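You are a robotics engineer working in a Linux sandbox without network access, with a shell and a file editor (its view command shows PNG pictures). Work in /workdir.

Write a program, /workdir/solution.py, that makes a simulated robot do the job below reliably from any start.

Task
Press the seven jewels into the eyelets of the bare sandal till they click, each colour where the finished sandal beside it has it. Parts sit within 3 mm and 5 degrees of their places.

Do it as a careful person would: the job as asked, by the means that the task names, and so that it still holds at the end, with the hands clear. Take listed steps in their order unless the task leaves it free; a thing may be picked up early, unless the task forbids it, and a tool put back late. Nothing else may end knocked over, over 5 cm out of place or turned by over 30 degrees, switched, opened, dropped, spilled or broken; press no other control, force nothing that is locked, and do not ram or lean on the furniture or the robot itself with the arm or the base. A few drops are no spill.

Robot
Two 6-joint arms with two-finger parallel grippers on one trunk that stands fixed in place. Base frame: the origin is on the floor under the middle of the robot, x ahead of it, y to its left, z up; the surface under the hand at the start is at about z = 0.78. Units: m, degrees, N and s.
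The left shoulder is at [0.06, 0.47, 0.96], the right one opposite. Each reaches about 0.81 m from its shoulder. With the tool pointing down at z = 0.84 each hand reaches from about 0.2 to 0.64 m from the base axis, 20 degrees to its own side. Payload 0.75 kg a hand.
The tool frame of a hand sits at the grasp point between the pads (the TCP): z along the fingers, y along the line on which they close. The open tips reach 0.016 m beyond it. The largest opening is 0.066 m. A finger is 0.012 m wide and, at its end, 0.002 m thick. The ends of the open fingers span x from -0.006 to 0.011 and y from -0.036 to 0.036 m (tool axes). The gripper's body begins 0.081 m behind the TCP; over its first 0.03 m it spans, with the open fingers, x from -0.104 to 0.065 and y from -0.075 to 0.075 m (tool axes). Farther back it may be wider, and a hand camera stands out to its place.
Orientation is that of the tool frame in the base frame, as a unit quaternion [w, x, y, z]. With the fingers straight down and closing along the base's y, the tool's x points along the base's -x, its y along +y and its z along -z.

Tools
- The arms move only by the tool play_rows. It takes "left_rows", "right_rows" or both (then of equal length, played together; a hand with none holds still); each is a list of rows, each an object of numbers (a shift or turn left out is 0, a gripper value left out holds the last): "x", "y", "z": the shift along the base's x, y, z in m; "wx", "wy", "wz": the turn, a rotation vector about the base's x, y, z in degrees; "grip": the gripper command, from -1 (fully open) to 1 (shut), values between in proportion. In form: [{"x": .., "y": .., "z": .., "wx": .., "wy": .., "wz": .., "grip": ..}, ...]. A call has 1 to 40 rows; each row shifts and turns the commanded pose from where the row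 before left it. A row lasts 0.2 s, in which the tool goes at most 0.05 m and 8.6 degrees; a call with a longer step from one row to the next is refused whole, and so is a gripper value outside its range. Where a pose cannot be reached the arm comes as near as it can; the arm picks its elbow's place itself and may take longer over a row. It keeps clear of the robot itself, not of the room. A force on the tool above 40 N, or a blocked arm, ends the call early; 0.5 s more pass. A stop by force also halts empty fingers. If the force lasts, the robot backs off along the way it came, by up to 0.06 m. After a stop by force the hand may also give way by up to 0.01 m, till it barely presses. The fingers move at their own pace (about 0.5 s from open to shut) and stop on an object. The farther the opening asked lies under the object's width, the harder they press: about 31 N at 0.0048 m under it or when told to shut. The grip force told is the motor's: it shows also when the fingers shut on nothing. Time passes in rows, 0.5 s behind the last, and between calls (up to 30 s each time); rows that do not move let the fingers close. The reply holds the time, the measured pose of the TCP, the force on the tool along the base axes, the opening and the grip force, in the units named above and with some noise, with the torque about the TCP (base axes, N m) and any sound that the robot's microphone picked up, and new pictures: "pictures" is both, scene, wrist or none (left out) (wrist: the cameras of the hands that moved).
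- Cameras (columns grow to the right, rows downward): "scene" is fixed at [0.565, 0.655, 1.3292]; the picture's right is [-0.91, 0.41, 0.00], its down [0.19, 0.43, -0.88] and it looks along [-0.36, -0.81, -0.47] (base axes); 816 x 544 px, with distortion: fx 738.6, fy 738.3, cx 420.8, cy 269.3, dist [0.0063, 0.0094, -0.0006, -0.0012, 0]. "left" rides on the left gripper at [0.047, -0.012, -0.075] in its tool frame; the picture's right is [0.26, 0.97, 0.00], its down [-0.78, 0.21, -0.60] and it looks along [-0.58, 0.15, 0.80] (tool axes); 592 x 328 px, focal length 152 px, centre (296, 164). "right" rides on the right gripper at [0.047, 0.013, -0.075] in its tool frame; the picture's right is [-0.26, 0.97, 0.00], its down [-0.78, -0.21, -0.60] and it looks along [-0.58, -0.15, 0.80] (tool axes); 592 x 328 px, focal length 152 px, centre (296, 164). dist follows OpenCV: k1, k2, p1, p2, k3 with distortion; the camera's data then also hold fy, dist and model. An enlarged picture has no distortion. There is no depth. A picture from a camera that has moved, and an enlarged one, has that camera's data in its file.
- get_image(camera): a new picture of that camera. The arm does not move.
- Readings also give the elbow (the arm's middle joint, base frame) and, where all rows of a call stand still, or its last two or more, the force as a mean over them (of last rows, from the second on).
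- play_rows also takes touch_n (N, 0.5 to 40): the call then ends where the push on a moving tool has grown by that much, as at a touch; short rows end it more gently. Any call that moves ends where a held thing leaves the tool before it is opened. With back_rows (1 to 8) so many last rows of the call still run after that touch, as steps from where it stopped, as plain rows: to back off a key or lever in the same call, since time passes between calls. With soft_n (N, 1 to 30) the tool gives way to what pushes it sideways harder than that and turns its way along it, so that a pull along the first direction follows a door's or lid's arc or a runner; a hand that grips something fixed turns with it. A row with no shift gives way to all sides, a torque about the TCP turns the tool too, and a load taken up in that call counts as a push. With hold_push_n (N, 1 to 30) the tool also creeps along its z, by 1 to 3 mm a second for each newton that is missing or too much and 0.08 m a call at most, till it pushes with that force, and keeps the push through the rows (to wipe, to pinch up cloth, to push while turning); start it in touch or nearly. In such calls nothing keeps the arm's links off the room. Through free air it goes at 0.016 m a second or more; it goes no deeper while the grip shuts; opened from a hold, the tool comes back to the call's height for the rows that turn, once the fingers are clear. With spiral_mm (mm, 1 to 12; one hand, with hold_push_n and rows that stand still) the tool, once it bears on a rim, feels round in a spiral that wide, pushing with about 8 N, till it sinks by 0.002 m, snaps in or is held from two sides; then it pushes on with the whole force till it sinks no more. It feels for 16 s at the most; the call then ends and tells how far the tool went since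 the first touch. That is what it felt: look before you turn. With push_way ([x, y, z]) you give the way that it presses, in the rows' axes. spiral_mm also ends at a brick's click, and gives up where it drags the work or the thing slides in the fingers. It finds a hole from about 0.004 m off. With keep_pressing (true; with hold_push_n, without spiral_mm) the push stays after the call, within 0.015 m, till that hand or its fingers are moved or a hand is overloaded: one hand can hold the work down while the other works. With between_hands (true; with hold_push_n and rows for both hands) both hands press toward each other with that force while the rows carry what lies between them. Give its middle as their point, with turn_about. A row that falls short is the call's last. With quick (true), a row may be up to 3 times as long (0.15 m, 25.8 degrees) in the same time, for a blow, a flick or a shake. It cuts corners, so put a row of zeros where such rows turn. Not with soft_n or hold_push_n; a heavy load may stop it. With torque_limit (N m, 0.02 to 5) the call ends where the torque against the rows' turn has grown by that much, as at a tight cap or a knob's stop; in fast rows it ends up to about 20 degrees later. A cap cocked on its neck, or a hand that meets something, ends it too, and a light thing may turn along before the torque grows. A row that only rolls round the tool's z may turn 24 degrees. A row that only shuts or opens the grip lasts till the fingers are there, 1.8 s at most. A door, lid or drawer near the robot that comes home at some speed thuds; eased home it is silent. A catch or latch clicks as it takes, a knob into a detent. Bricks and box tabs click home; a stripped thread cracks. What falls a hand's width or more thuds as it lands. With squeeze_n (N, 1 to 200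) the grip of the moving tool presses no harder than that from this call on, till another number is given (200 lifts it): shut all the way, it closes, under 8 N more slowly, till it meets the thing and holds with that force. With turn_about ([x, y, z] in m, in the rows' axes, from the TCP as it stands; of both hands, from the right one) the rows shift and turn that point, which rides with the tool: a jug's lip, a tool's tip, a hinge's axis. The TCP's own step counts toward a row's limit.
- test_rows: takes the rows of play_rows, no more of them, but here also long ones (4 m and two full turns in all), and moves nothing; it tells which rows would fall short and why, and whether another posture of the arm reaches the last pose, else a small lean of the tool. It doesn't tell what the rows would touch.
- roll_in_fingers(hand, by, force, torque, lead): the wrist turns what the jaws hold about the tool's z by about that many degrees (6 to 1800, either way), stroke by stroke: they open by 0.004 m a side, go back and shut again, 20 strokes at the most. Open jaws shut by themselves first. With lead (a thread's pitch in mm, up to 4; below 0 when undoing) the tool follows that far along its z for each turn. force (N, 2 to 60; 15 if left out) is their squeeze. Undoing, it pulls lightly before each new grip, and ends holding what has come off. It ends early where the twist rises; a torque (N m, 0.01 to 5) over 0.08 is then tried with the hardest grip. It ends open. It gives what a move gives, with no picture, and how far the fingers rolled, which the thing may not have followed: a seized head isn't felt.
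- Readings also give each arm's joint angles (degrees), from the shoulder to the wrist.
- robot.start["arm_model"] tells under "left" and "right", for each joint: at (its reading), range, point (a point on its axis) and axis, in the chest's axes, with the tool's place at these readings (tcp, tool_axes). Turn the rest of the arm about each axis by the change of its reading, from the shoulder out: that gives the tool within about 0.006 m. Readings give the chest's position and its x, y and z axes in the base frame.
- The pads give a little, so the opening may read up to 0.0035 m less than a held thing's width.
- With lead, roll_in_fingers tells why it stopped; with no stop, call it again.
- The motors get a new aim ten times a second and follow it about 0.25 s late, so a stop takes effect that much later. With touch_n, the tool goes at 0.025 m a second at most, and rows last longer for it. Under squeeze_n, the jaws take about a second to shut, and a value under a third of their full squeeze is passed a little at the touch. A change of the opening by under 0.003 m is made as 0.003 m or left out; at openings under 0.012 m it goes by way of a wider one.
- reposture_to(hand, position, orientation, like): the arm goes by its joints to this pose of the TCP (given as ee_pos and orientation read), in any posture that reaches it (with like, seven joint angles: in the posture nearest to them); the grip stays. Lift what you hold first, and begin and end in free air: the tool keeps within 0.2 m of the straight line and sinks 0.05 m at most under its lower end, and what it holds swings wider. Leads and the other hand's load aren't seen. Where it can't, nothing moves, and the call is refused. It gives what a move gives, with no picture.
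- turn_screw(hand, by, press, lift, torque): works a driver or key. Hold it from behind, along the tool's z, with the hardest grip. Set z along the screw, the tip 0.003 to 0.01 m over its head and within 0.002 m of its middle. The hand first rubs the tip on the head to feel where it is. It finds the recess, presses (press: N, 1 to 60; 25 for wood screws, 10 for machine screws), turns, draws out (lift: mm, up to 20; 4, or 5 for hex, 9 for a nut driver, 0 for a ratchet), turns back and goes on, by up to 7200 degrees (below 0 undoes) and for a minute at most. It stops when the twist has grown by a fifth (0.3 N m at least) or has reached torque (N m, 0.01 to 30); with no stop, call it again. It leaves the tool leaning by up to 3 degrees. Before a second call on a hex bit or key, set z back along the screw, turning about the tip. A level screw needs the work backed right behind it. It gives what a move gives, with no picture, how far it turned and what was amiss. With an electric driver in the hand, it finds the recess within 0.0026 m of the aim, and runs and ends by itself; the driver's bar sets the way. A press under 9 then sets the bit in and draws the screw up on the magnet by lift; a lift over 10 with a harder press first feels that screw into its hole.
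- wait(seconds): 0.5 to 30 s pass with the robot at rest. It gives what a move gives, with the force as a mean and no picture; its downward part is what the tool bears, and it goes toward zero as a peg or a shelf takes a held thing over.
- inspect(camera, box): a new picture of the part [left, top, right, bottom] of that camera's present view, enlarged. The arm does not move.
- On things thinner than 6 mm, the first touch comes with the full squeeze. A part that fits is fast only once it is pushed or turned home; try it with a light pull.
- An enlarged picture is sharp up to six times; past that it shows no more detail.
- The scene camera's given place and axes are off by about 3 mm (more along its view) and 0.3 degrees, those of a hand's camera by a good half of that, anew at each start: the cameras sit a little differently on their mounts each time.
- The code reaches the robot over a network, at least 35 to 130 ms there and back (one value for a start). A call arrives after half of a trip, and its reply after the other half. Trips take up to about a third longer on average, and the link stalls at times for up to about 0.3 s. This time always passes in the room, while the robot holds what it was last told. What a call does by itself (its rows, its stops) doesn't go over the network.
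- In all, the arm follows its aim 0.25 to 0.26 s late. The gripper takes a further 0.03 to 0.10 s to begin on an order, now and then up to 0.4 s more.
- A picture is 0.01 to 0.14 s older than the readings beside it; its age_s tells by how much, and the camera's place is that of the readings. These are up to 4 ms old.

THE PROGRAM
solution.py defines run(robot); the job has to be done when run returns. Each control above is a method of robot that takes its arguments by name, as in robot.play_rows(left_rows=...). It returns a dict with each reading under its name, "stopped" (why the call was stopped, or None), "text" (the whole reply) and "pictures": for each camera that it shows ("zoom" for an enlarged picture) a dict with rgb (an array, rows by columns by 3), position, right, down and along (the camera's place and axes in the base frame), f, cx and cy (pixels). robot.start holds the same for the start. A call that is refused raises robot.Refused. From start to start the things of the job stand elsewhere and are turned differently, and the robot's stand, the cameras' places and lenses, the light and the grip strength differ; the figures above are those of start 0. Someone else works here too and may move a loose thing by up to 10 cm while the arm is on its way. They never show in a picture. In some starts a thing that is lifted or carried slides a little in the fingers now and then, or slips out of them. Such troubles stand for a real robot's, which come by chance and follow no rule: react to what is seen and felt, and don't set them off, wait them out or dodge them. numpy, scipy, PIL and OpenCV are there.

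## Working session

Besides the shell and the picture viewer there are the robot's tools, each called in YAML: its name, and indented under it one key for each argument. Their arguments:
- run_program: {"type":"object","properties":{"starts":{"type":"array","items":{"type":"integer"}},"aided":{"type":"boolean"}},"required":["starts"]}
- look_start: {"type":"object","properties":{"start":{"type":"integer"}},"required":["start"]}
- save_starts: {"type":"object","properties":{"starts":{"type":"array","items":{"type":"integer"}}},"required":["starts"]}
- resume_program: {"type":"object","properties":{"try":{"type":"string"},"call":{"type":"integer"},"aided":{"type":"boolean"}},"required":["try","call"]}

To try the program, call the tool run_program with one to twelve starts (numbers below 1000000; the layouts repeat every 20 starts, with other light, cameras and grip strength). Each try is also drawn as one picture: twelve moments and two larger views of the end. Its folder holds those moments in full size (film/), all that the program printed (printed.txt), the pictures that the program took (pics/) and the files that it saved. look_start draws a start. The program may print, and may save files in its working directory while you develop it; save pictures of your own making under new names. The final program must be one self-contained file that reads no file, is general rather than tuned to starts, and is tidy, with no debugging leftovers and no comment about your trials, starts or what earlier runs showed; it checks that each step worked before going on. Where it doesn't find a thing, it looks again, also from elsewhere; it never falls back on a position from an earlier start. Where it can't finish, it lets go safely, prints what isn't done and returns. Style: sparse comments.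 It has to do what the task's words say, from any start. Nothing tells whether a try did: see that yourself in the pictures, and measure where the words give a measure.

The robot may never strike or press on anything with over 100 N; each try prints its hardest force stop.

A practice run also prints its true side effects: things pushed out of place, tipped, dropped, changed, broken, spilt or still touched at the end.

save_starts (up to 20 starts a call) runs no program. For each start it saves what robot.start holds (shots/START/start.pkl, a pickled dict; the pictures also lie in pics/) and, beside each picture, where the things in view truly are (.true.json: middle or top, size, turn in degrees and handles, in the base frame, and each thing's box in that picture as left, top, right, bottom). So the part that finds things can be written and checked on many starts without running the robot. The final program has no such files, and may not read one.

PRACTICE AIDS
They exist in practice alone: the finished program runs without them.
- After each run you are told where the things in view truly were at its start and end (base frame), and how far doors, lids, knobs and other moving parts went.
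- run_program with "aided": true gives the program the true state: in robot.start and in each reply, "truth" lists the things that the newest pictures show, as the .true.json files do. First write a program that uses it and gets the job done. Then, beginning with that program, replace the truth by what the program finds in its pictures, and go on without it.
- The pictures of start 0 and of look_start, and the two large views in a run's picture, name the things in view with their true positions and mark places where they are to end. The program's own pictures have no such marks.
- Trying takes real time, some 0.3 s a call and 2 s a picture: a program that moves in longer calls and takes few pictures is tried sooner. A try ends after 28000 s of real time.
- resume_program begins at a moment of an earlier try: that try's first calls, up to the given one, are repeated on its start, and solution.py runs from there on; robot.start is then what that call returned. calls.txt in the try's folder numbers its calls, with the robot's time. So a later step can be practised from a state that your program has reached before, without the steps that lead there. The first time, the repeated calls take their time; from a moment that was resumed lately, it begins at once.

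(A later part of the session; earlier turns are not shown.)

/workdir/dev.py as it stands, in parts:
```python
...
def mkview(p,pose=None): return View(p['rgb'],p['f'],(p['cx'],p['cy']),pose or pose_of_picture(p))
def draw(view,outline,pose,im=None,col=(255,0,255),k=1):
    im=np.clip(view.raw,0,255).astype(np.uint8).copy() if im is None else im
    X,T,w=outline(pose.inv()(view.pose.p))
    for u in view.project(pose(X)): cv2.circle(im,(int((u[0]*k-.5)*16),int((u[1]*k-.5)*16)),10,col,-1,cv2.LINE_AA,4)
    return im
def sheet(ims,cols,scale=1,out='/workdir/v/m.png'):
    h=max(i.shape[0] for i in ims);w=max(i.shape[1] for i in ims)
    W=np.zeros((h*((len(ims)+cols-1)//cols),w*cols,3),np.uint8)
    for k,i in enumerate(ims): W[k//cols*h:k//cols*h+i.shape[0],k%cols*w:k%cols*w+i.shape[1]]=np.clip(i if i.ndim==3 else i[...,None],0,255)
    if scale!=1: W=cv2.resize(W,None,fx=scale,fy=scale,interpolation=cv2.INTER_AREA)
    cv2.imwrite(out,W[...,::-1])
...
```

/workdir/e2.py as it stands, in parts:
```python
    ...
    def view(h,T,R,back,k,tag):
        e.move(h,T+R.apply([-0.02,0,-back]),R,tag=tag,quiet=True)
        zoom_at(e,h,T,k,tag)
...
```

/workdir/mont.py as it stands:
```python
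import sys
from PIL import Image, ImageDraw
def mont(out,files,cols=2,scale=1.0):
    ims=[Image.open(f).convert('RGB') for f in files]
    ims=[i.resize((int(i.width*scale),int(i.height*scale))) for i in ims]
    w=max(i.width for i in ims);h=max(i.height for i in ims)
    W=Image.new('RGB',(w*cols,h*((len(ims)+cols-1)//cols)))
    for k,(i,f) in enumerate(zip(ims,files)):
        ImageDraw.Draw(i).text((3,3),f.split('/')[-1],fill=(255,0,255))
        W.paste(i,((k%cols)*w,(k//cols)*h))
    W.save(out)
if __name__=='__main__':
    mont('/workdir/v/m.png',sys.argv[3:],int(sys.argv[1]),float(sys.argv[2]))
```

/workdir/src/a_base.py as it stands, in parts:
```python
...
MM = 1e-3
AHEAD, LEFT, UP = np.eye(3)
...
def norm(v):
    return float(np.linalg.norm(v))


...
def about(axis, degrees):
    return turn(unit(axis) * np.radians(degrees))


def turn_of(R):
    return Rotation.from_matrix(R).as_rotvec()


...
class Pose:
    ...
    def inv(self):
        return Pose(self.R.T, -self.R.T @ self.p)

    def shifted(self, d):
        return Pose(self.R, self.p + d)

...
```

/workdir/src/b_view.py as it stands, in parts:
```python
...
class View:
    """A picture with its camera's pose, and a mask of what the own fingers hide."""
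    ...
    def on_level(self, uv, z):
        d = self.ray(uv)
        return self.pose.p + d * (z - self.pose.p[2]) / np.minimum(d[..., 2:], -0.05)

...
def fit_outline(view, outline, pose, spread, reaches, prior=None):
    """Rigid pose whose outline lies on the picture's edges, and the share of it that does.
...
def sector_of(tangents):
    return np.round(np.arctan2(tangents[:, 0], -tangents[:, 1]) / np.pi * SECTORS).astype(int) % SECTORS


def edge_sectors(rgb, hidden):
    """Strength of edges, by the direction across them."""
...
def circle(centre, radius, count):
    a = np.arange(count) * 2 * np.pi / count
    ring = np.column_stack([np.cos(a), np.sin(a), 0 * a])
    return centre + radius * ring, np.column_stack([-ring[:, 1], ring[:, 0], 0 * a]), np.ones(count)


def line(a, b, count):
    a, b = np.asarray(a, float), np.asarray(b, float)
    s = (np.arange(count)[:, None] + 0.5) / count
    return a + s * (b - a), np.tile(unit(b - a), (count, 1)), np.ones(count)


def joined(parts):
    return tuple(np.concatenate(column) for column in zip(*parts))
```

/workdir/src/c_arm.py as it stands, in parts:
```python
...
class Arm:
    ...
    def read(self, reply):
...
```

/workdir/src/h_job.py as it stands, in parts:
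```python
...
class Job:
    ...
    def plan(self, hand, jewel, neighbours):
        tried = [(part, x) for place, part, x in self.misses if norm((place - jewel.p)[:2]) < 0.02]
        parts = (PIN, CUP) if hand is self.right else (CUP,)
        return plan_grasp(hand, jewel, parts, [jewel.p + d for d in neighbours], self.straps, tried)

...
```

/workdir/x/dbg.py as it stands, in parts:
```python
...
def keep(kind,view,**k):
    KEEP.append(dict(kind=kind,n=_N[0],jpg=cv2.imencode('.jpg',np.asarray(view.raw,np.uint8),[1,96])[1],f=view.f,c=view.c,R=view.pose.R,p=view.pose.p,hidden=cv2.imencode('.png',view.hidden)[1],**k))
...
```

```bash
cd /workdir && cat > r1.py <<'E'
exec(open('dev.py').read())
def kview(k):
    v=View(cv2.imdecode(k['jpg'],1),k['f'],k['c'],Pose(k['R'],k['p'])); v.hidden=cv2.imdecode(k['hidden'],0); return v
K=pickle.load(open('runs/017_start7/keep.pkl','rb'))
S=[k for k in K if k['kind']=='survey']
print([k['n'] for k in S])
v=kview(S[-1])
B=np.array([.39,.15,.792])
holes=np.array([(x,y,.012) for x in(-.08,-.04,0) for y in(-.143,-.187)]+[(.04,-.165,.012)])
def rect(x0,x1,y0,y1,z,n=40):
    c=[(x0,y0,z),(x1,y0,z),(x1,y1,z),(x0,y1,z)]
    return [line(a,b,n) for a,b in zip(c,c[1:]+c[:1])]
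def outline(eye): return joined([circle(h,.0028,16) for h in holes]+rect(-.125,.125,-.23,.23,0,150)+rect(-.1,.06,-.205,-.125,.012))
pose=Pose(np.eye(3),B)
im0=draw(v,outline,pose)
pose,f=fit_outline(v,outline,pose,[.01]*3+[.05]*3,[14,12,10,8,6,4,3,2,2])
print(pose.p,np.degrees(turn_of(pose.R)),f)
im=draw(v,outline,pose)
v2=View(v.raw,v.f,v.c,pose.inv()*v.pose)
rgb,h=v2.plan(.012,(-.14,-.26),.0005,(500,500))
rgb2,h=v2.plan(.0,(-.14,-.26),.0005,(500,500))
for r in(rgb,rgb2):
    r[::40,::2]=255; r[::2,::40]=255
sheet([im0,im,rgb,rgb2],2)
E
python3 r1.py
```

```text
[5, 26, 32, 37, 59, 64, 85, 93, 99, 108, 126, 131, 136, 141, 147, 164, 171, 176]
[0.4  0.16 0.79] [-2.45 -6.75 -2.67] 0.4935940582445016
```

View /workdir/v/m.png

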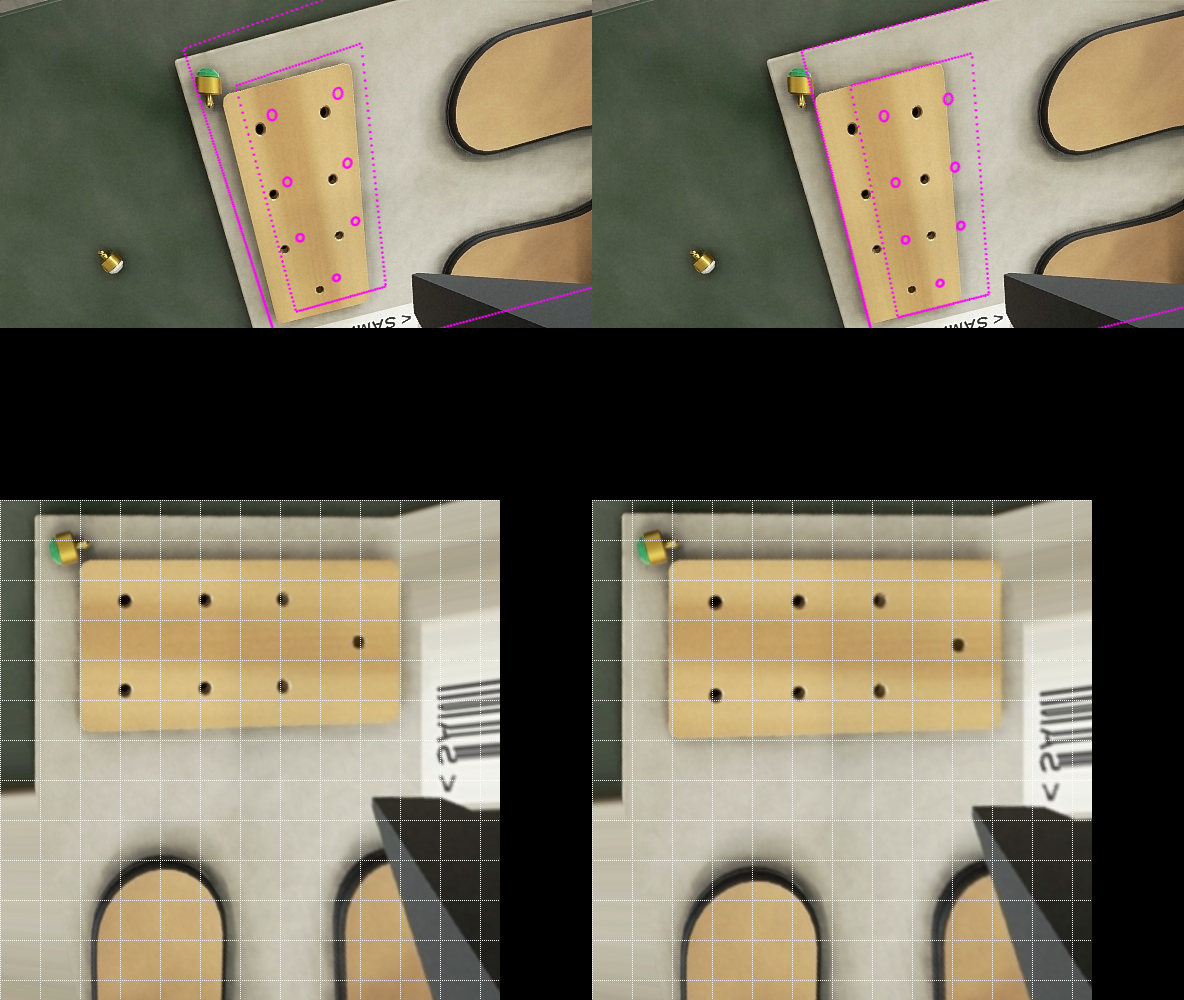

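```bash
cd /workdir && cat > src/e_tboard.py <<'E'


# ---------------------------------------------------------------- the board

class Block:
    """A flat thing with rounded corners; its frame lies in the middle of its top."""

    def __init__(self, pose, half, radius):
        self.pose, self.half, self.radius = pose, np.array(half), radius

    def beside(self, points):
        d = np.abs(self.pose.inv()(points)[..., :2]) - self.half + self.radius
        return np.linalg.norm(np.maximum(d, 0), axis=-1) + np.minimum(d.max(-1), 0) - self.radius

    def sides(self, pitch):
        parts = []
        for x, y, R in ((*self.half, 0), (*self.half[::-1], 90), (*self.half, 180), (*self.half[::-1], 270)):
            ends = (self.pose * Pose(about(UP, R)))([(x, self.radius - y, 0), (x, y - self.radius, 0)])
            parts.append(line(*ends, int(2 * y / pitch)))
        return parts


BOARD = Block(Pose(), (0.125, 0.23), 2 * MM)
RACK = Block(Pose(p=(-0.02, -0.165, 0.012)), (0.082, 0.042), 4 * MM)
HOLES = np.array([(x, y, 0) for x in (-0.06, -0.02, 0.02) for y in (-0.022, 0.022)] + [(0.06, 0, 0)])
SAMPLE_ON_BOARD = Pose(p=(0.062, 0.12, 0.058))
BOARD_HEIGHT = 0.012
BOARD_LINES = joined(BOARD.sides(3 * MM) + RACK.sides(2 * MM) + [circle(h, 2.7 * MM, 12) for h in RACK.pose(HOLES)])


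def fit_board(view, guess, within, swing):
    """The board's pose, sought that far round the guess and turned by up to swing degrees, and how well it fits."""
    pixel = max(0.6 * MM, 0.008 * norm(view.pose.p - guess(RACK.pose.p)) * (within > 0.02))
    middle = view.on_level(view.size / 2, guess.p[2])
    reach, side = int(within / pixel), int(0.16 / pixel) * 2
    corner = middle[:2] - pixel * (side / 2 + reach)
    X, T, _ = BOARD_LINES
    levels = {z: edge_sectors(*view.plan(guess.p[2] + z, corner, pixel, (side + 2 * reach,) * 2)) for z in set(X[:, 2])}
    levels = {z: [cv2.GaussianBlur(edges - 0.25, (0, 0), 1.2) for edges in sectors] for z, sectors in levels.items()}
    options = []
    for yaw in range(-swing, swing + 1, 2):
        pose = guess * RACK.pose * Pose(about(UP, yaw)) * RACK.pose.inv()
        pixels = ((pose(X)[:, :2] - corner) / pixel).astype(int) - reach
        score = np.zeros((2 * reach, 2 * reach), np.float32)
        for (u, v), sector, z in zip(pixels, sector_of(T @ pose.R.T), X[:, 2]):
            if 0 <= min(u, v) and max(u, v) < side:
                score += levels[z][sector][v:v + 2 * reach, u:u + 2 * reach]
        _, best, _, at = cv2.minMaxLoc(score)
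        options.append((best, pose.shifted(np.r_[(np.array(at) - reach) * pixel, 0])))
    pose = max(options, key=lambda option: option[0])[1]
    return fit_outline(view, lambda eye: BOARD_LINES, pose, [0.01] * 3 + [0.05] * 3, [8, 6, 5, 4, 3, 2, 2])
E
cat > r2.py <<'E'
exec(open('dev.py').read())
import time,json
def kview(k):
    v=View(cv2.imdecode(k['jpg'],1),k['f'],k['c'],Pose(k['R'],k['p'])); v.hidden=cv2.imdecode(k['hidden'],0); return v
K=pickle.load(open('runs/017_start7/keep.pkl','rb'))
V=[(kview(k),np.array([.39,.15,.792])) for k in K if k['kind']=='survey'][::9]
for s in (1,2,3,4,6,8,10,13):
    L=pickle.load(open(f'runs/006_start{s}/log.pkl','rb'))
    Z=[r['pictures']['zoom'] for r in L if str(r.get('tag','')).startswith('survey') and 'zoom' in r['pictures']]
    T=[t for f in glob.glob(f'shots/{s}/pics/*.true.json') for t in json.load(open(f))['things']]
    V.append((mkview(Z[1]),np.array([t['centre'] for t in T if t['name']=='sandal board'][0])))
ims=[]
for v,B in V:
    t=time.time(); pose,f=fit_board(v,Pose(about(UP,3),B+[.03,-.04,0]),.1,10)
    print((pose(RACK.pose.p)-B-RACK.pose.p)*1e3,np.degrees(turn_of(pose.R)),round(f,2),round(time.time()-t,2))
    ims.append(draw(v,lambda e:BOARD_LINES,pose)[:,80:500])
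sheet(ims[:6],3)
E
python3 r2.py
```

```text
Traceback (most recent call last):
  File "/workdir/r2.py", line 11, in <module>
    V.append((mkview(Z[1]),np.array([t['centre'] for t in T if t['name']=='sandal board'][0])))
                                    ~~~~~~~~~~~~~~~~~~~~~~~~~~~~~~~~~~~~~~~~~~~~~~~~~~~~~^^^
IndexError: list index out of range
```

View /workdir/v/m.png

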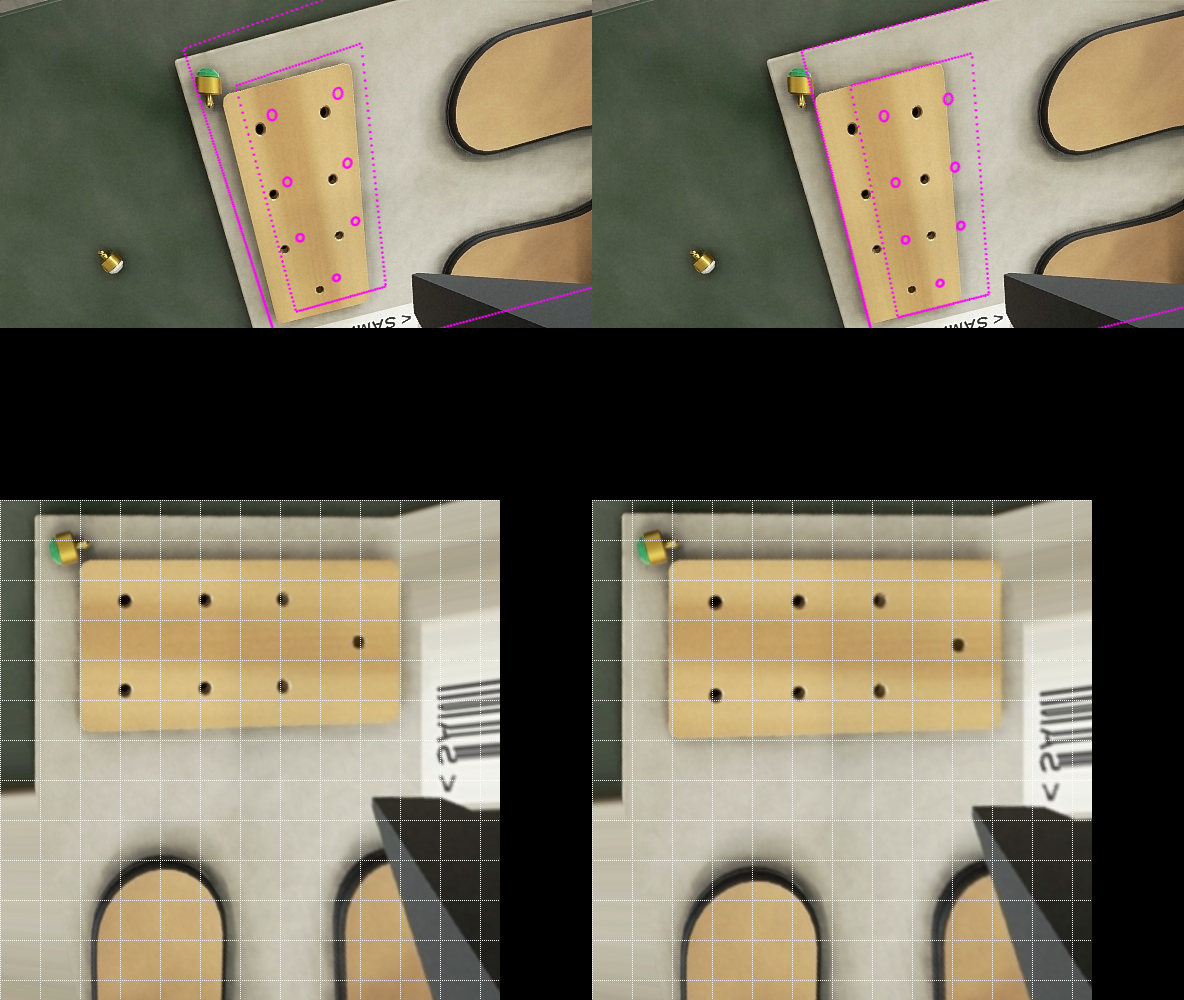

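```bash
cd /workdir && cat >> dev.py <<'E'
import json,time
def kview(k):
    v=View(cv2.imdecode(k['jpg'],1),k['f'],k['c'],Pose(k['R'],k['p'])); v.hidden=cv2.imdecode(k['hidden'],0); return v
def truth(s):
    T={(t['name'],tuple(t['centre'])):t for f in glob.glob(f'/workdir/shots/{s}/pics/*.true.json') for t in json.load(open(f))['things']}
    T=list(T.values())
    B=[t['centre'] for t in T if t['name']=='sandal board']+[np.add(t['centre'],[.062,-.07,-.03]) for t in T if t['name']=='bare sandal']+[np.add(t['centre'],[-.062,-.07,-.037]) for t in T if t['name']=='finished sandal']
    return (np.array(B[0]) if B else None),[t for t in T if 'jewel' in t['name']],T
E
python3 - <<'E'
exec(open('/workdir/dev.py').read())
for s in range(20):
    B,J,T=truth(s); print(s,B,len(J),[t['name'] for t in T if 'jewel' not in t['name'] and 'sandal' not in t['name']])
E
```

```text
0 [0.44 0.1  0.79] 7 ['middle bench drawer']
1 [0.39 0.   0.79] 7 ['olive duster', 'school shoe', 'tie of the olive duster']
2 [0.49 0.1  0.79] 7 ['right bench drawer', 'middle bench drawer']
3 None 7 ['school shoe', 'school shoe']
4 [0.44 0.1  0.79] 7 ['middle bench drawer', 'olive duster', 'right bench drawer']
5 [0.39 0.05 0.79] 7 ['left small cupboard door', 'right small cupboard door', 'middle bench drawer']
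6 [0.44 0.05 0.79] 7 ['middle bench drawer', 'right bench drawer']
7 [0.39 0.15 0.79] 7 ['olive duster']
8 [ 0.39 -0.05  0.79] 7 ['middle bench drawer', 'olive duster', 'right small cupboard door']
9 [ 0.39 -0.05  0.79] 7 ['middle bench drawer', 'olive duster', 'right small cupboard door']
10 [0.44 0.05 0.79] 7 ['middle bench drawer']
11 [0.44 0.15 0.79] 7 ['middle bench drawer', 'olive duster', 'right bench drawer']
12 [0.44 0.1  0.79] 7 ['middle bench drawer']
13 [0.39 0.   0.79] 7 ['middle bench drawer', 'olive duster', 'right small cupboard door']
14 [0.39 0.15 0.79] 7 ['middle bench drawer', 'olive duster']
15 [0.39 0.   0.79] 7 ['olive duster', 'school shoe', 'tie of the olive duster']
16 [0.44 0.   0.79] 7 ['middle bench drawer', 'right small cupboard door', 'right bench drawer', 'olive duster']
17 [0.44 0.1  0.79] 7 ['middle bench drawer', 'olive duster']
18 [0.44 0.15 0.79] 7 ['right bench drawer']
19 [0.39 0.   0.79] 7 ['olive duster', 'middle bench drawer', 'right small cupboard door', 'school shoe', 'tie of the olive duster', 'right bench drawer']
```

```bash
cd /workdir && python3 - <<'E'
import pickle
L=pickle.load(open('/workdir/runs/006_start3/log.pkl','rb'))
TH=L[0]['TH']
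print([(t['name'],t['centre']) for t in (TH.values() if isinstance(TH,dict) else TH) if 'sandal' in t['name']])
for r in L[:8]:
    print([(t['name'],t['centre']) for t in r.get('truth',[]) if isinstance(t,dict) and 'sandal' in t['name']])
E
```

```text
[('flat sandal', [0.624, 0.487, 0.807]), ('flat sandal', [0.656, 0.613, 0.807]), ('bare sandal', [0.328, 0.02, 0.822]), ('finished sandal', [0.452, 0.02, 0.829]), ('sandal board', [0.39, -0.05, 0.792])]
[('flat sandal', [0.624, 0.487, 0.807]), ('flat sandal', [0.656, 0.613, 0.807])]
[('flat sandal', [0.624, 0.487, 0.807]), ('flat sandal', [0.656, 0.613, 0.807])]
[('bare sandal', [0.328, 0.02, 0.822]), ('finished sandal', [0.452, 0.02, 0.829]), ('sandal board', [0.39, -0.05, 0.792])]
[('bare sandal', [0.328, 0.02, 0.822]), ('finished sandal', [0.452, 0.02, 0.829]), ('sandal board', [0.39, -0.05, 0.792])]
[('flat sandal', [0.624, 0.487, 0.807]), ('bare sandal', [0.328, 0.02, 0.822])]
[('sandal board', [0.39, -0.05, 0.792]), ('bare sandal', [0.328, 0.02, 0.822]), ('finished sandal', [0.452, 0.02, 0.829]), ('flat sandal', [0.624, 0.487, 0.807])]
[('sandal board', [0.39, -0.05, 0.792]), ('bare sandal', [0.328, 0.02, 0.822]), ('finished sandal', [0.452, 0.02, 0.829]), ('flat sandal', [0.624, 0.487, 0.807])]
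[('sandal board', [0.39, -0.05, 0.792]), ('finished sandal', [0.452, 0.02, 0.829]), ('bare sandal', [0.328, 0.02, 0.822]), ('flat sandal', [0.624, 0.487, 0.807])]
```

```bash
cd /workdir && sed -i 's/return (np.array(B\[0\]) if B else None)/return np.array(B[0] if B else [.39,-.05,.792])/' dev.py && python3 - <<'E'
s=open('/workdir/r2.py').read()
s=s.replace("""    T=[t for f in glob.glob(f'shots/{s}/pics/*.true.json') for t in json.load(open(f))['things']]
    V.append((mkview(Z[1]),np.array([t['centre'] for t in T if t['name']=='sandal board'][0])))""","""    V.append((mkview(Z[1]),truth(s)[0]))""")
open('/workdir/r2.py','w').write(s)
E
python3 r2.py
```

```text
[  5.6  -12.26  -0.92] [-1.76 -0.69 -2.8 ] 0.98 0.09
[  6.47 -12.11  -0.71] [-1.58 -0.86 -2.86] 0.99 0.08
[ -0.97 -15.65   1.25] [-2.43  0.16  1.1 ] 0.86 0.09
[-5.26  2.78  4.97] [0.92 0.44 5.63] 0.87 0.1
[-7.99  4.8   1.65] [ 1.55  1.44 -1.59] 0.89 0.08
[-5.77 15.36  2.04] [ 2.89 -0.88  0.48] 0.86 0.08
[-11.87  -8.17   2.54] [ 0.11  3.46 -3.96] 0.91 0.08
[-12.84  15.38   2.34] [3.88 2.1  0.51] 0.87 0.08
[-1.45 -4.17  3.22] [-1.03 -0.34  4.83] 0.92 0.08
[-10.27  14.97   7.05] [ 3.46  0.73 -0.01] 0.87 0.08
```

View /workdir/v/m.png

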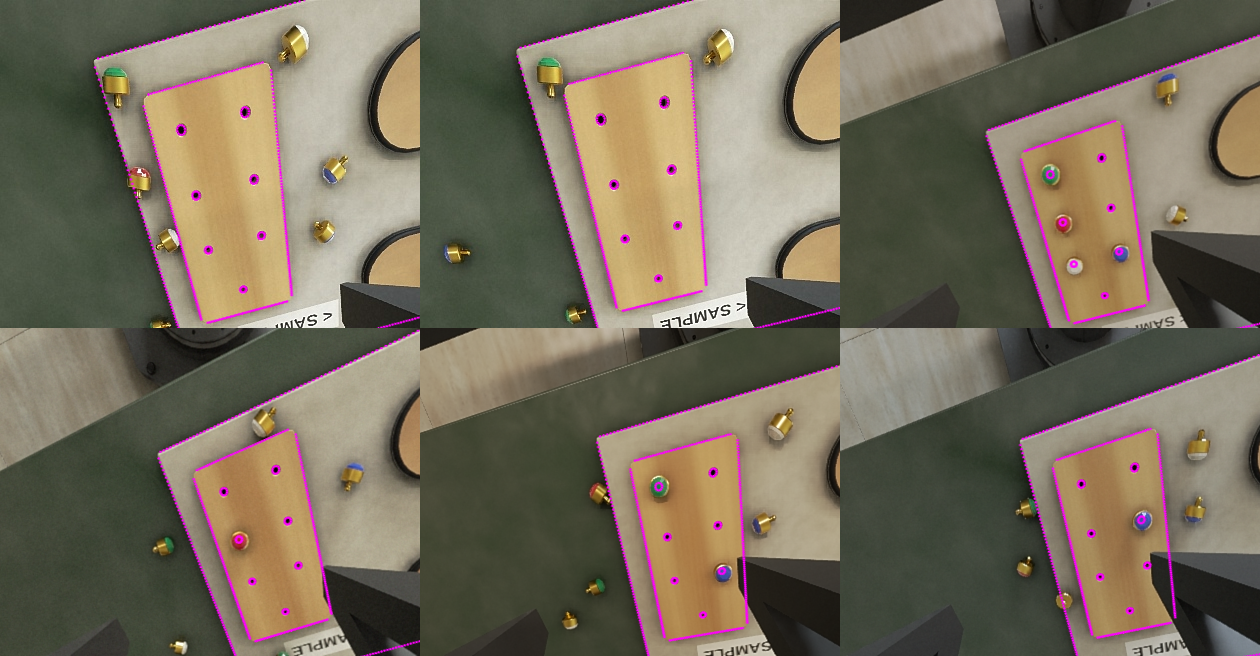

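```bash
cd /workdir && grep -v '    spot' runs/017_start7/log.txt | sed 's/ tone .*//; s/, .push_way[^}]*//; s/  */ /g' | grep -n -A12 -B8 'LAY ' | cut -c1-140 | head -75; grep 'strap s0.[345]' runs/017_start7/log.txt | cut -c1-100
```

```text
226- 327 493.4 n104 jewel s0.91 fit0.94 at [392.7 79.8 798.3] tilt 88 local [ 4.6 1. 10.2] [ 0.88 0. -0.47]
227- 327 493.4 misfit 1.15
228- 329 495.1 n105 jewel s0.91 fit0.94 at [392.6 79.8 798.2] tilt 88 local [5. 0.7 9.7] [ 0.88 -0. -0.47]
229- 329 495.1 misfit 1.63
230- 331 497.0 n106 jewel s0.92 fit0.95 at [392.6 79.7 798.2] tilt 88 local [ 2.7 -0.3 11.1] [ 0.88 0. -0.47]
231- 331 497.0 misfit 0.44
232- 332 499.1 right grip 1 {'squeeze_n': 6} w 15.2 F [ 6.55 9.57 -1.66] [390.8 76.8 810.1]
233- 333 500.5 right grip 1 {'squeeze_n': 200} w 14.4 F [ 7.89 11.52 -0.04] [390.9 76.9 810.5]
234: 335 504.1 LAY right
235- 336 504.1 n107 jewel s0.94 fit0.97 at [394.7 80.4 827. ] tilt 88 local [ 1.6 -0.2 10.7] [ 0.89 0. -0.47]
236- 336 504.1 spot [ 368. -168.8 788. ]
237- 336 504.1 laying cost 13 tooltilt 28 jeweltilt 90
238- 340 515.4 right grip None {'hold_push_n': 3} w 14.4 F [1.31 0.53 4.1 ] [ 366.5 -173.5 801.5]
239- 343 520.3 FETCH
240- 347 528.5 n108 survey [359.7 -33.5 795. ]
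241- 347 528.5 PICK right
242- 350 534.6 n109 jewel s0.77 fit0.80 at [ 374.3 -180.5 781.4] tilt 87 local [ 16.5 11.7 110.8] [ 0.19 -0.98 -0.06]
243- 351 538.2 take right pin 93 tilt 6 want [18.7 0. 10.5] q [ 46. 35. 92. -4. 58. -31.]
244- 354 541.3 n110 jewel s0.75 fit0.80 at [ 374.7 -177.9 787.3] tilt 90 local [21.9 -1.4 43.6] [ 0.99 -0.01 0.11]
245- 356 543.0 n111 jewel s0.83 fit0.87 at [ 374.1 -176.9 788.2] tilt 89 local [19.8 1.3 24.4] [1. 0.01 0.02]
246- 358 544.9 n112 jewel s0.88 fit0.91 at [ 373.6 -176.1 789.1] tilt 89 local [16.6 0.1 10.6] [ 1. -0. 0.04]
--
314- 457 701.8 n142 jewel s0.88 fit0.90 at [ 453.8 -103.4 782.8] tilt 87 local [ 16.3 10.1 121.6] [-0.08 -1. -0.06]
315- 458 706.1 take right cup 90 tilt 3 want [ 3.5 0. 11. ] q [ 44. 50. 62. -3. 70. -50.]
316- 461 709.1 n143 jewel s0.84 fit0.87 at [ 454.2 -100.2 787.5] tilt 89 local [ 5. -3.4 42.1] [1. 0. 0.03]
317- 463 710.8 n144 jewel s0.87 fit0.91 at [453.5 -99.6 787.8] tilt 89 local [ 5.8 -0.2 30. ] [ 1. -0. -0.]
318- 465 712.6 n145 jewel s0.95 fit0.97 at [453.2 -98.6 788.1] tilt 89 local [ 2.7 0.5 12.1] [ 1. -0. -0.]
319- 465 712.6 misfit 0.60
320- 466 714.8 right grip 1 {'squeeze_n': 6} w 15.2 F [-0.99 -0.52 2.85] [453.1 -96. 797.4]
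321- 467 716.1 right grip 1 {'squeeze_n': 200} w 14.4 F [-0.5 0.09 3.48] [453.2 -96. 797.4]
322: 469 719.5 LAY right
323- 470 719.5 n146 jewel s0.96 fit0.97 at [457.2 -96.7 817.9] tilt 88 local [ 1.8 -0.4 10.4] [ 1. 0. -0.01]
324- 470 719.5 spot [ 368.8 -166.2 788. ]
325- 470 719.5 laying cost 0 tooltilt 0 jeweltilt 90
326- 474 730.4 right grip None {'hold_push_n': 3} w 14.4 F [0.55 1.06 3.68] [ 368.7 -165.3 804.5]
327- 477 735.4 FETCH
328- 481 742.0 n147 survey [359.7 -33.5 795. ]
329- 481 742.0 PICK right
330- 484 748.0 n148 jewel s0.76 fit0.77 at [ 370.1 -172.7 776.2] tilt 89 local [ 13.4 9.4 118.6] [ 0.77 -0.64 -0.02]
331- 485 750.9 take right pin 93 tilt 4 want [18.7 0. 10.2] q [43. 36. 91. 0. 57. 4.]
332- 488 754.0 n149 jewel s0.70 fit0.72 at [ 368. -169. 784.2] tilt 92 local [22.6 4.3 41.7] [ 0.99 -0. 0.1 ]
333- 490 755.7 n150 jewel s0.84 fit0.86 at [ 367. -168.2 788. ] tilt 89 local [21. 1.4 22.3] [ 1. -0.01 0.02]
334- 492 757.6 n151 jewel s0.83 fit0.85 at [ 367.1 -167.7 788.4] tilt 90 local [19.3 0.6 11.1] [ 1. -0. 0.04]
--
368- 540 831.6 n166 jewel s0.86 fit0.87 at [293.1 45.9 799.2] tilt 92 local [13.8 3.1 45.5] [0.99 0.01 0.13]
369- 542 833.4 n167 jewel s0.91 fit0.92 at [292.5 46.4 799.8] tilt 93 local [ 6.2 -2.8 30.7] [ 0.99 -0. 0.13]
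370- 544 835.2 n168 jewel s0.93 fit0.94 at [292. 47.2 800.7] tilt 93 local [ 5. -0.2 9.9] [ 0.99 -0. 0.12]
371- 544 835.2 misfit 1.07
372- 546 836.9 n169 jewel s0.94 fit0.95 at [292.4 47.3 800.9] tilt 93 local [ 3.4 -0.3 10.5] [ 0.99 -0. 0.12]
373- 546 836.9 misfit 0.26
374- 547 839.1 right grip 1 {'squeeze_n': 6} w 15.5 F [-4.27 -9.99 1.89] [293.1 44.2 810.8]
375- 548 840.5 right grip 1 {'squeeze_n': 200} w 14.8 F [-3.88 -8.63 2.42] [293.1 44.3 810.8]
376: 550 843.9 LAY right
377- 551 843.9 n170 jewel s0.79 fit0.79 at [291.9 48.9 824.3] tilt 91 local [ 1.4 -0.6 13.1] [1. 0. 0.09]
378- 551 843.9 spot [ 368.9 -176.3 788. ]
379- 551 843.9 laying cost 2 tooltilt 5 jeweltilt 90
380- 556 861.6 right grip None {'hold_push_n': 3} w 14.8 F [0.66 1.15 3.89] [ 364. -178.4 806.2]
381- 559 866.5 FETCH
382- 563 877.5 n171 survey [359.7 -33.5 795. ]
383- 563 877.5 PICK right
384- 567 884.5 n172 jewel s0.71 fit0.74 at [ 369.9 -180.6 771.2] tilt 88 local [ 18.3 23.7 105.1] [-0.96 0.29 -0.04]
385- 568 891.4 take right pin 93 tilt 5 want [18.7 0. 10.2] q [ 45. 27. 111. -4. 38. -149.]
386- 571 894.5 n173 jewel s0.79 fit0.80 at [ 367.8 -178.2 785.4] tilt 93 local [26.8 -3.2 35. ] [ 0.99 -0.06 0.13]
387- 573 896.5 n174 jewel s0.82 fit0.83 at [ 367.5 -178.8 786.4] tilt 91 local [19.6 0.4 26.2] [ 1. -0.01 0.02]
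388- 575 898.4 n175 jewel s0.81 fit0.82 at [ 367.2 -177.9 787. ] tilt 91 local [19.8 -2.1 10. ] [ 1. -0. 0.05]
   9   10.5   n1 strap s0.35 [449.1 268.6 853. ] [ 0.31 -2.41  1.66] ooooooo
 626  992.9   n190 strap s0.49 [327.9 266.7 850.6] [ 0.    1.02 -0.48] xxooxxx
 636 1004.7   n194 strap s0.54 [327.8 267.  850.7] [-0.28  1.03 -0.61] xxooxxx
 638 1006.4   n195 strap s0.40 [328.1 267.3 850.6] [-0.41  1.12 -0.53] xxooxxx
 648 1018.0   n199 strap s0.54 [326.9 267.8 850.7] [-0.05  0.97 -0.97] xxooxxx
 650 1019.8   n200 strap s0.55 [326.7 267.8 850.6] [-0.09  0.95 -0.96] xxooxxx
 652 1021.5   n201 strap s0.40 [326.8 267.8 850.7] [-0.56  1.1  -1.07] xxooxxx
 662 1033.1   n205 strap s0.55 [326.6 268.  850.5] [-0.2   0.99 -1.02] xxooxxx
 664 1034.9   n206 strap s0.40 [326.6 268.5 850.8] [-0.33  1.14 -0.93] xxooxxx
```

```bash
cd /workdir/runs/017_start7 && python3 /workdir/mont.py 2 1 n194.jpg n195.jpg n172.jpg n175.jpg
```

```text
(no output)
```

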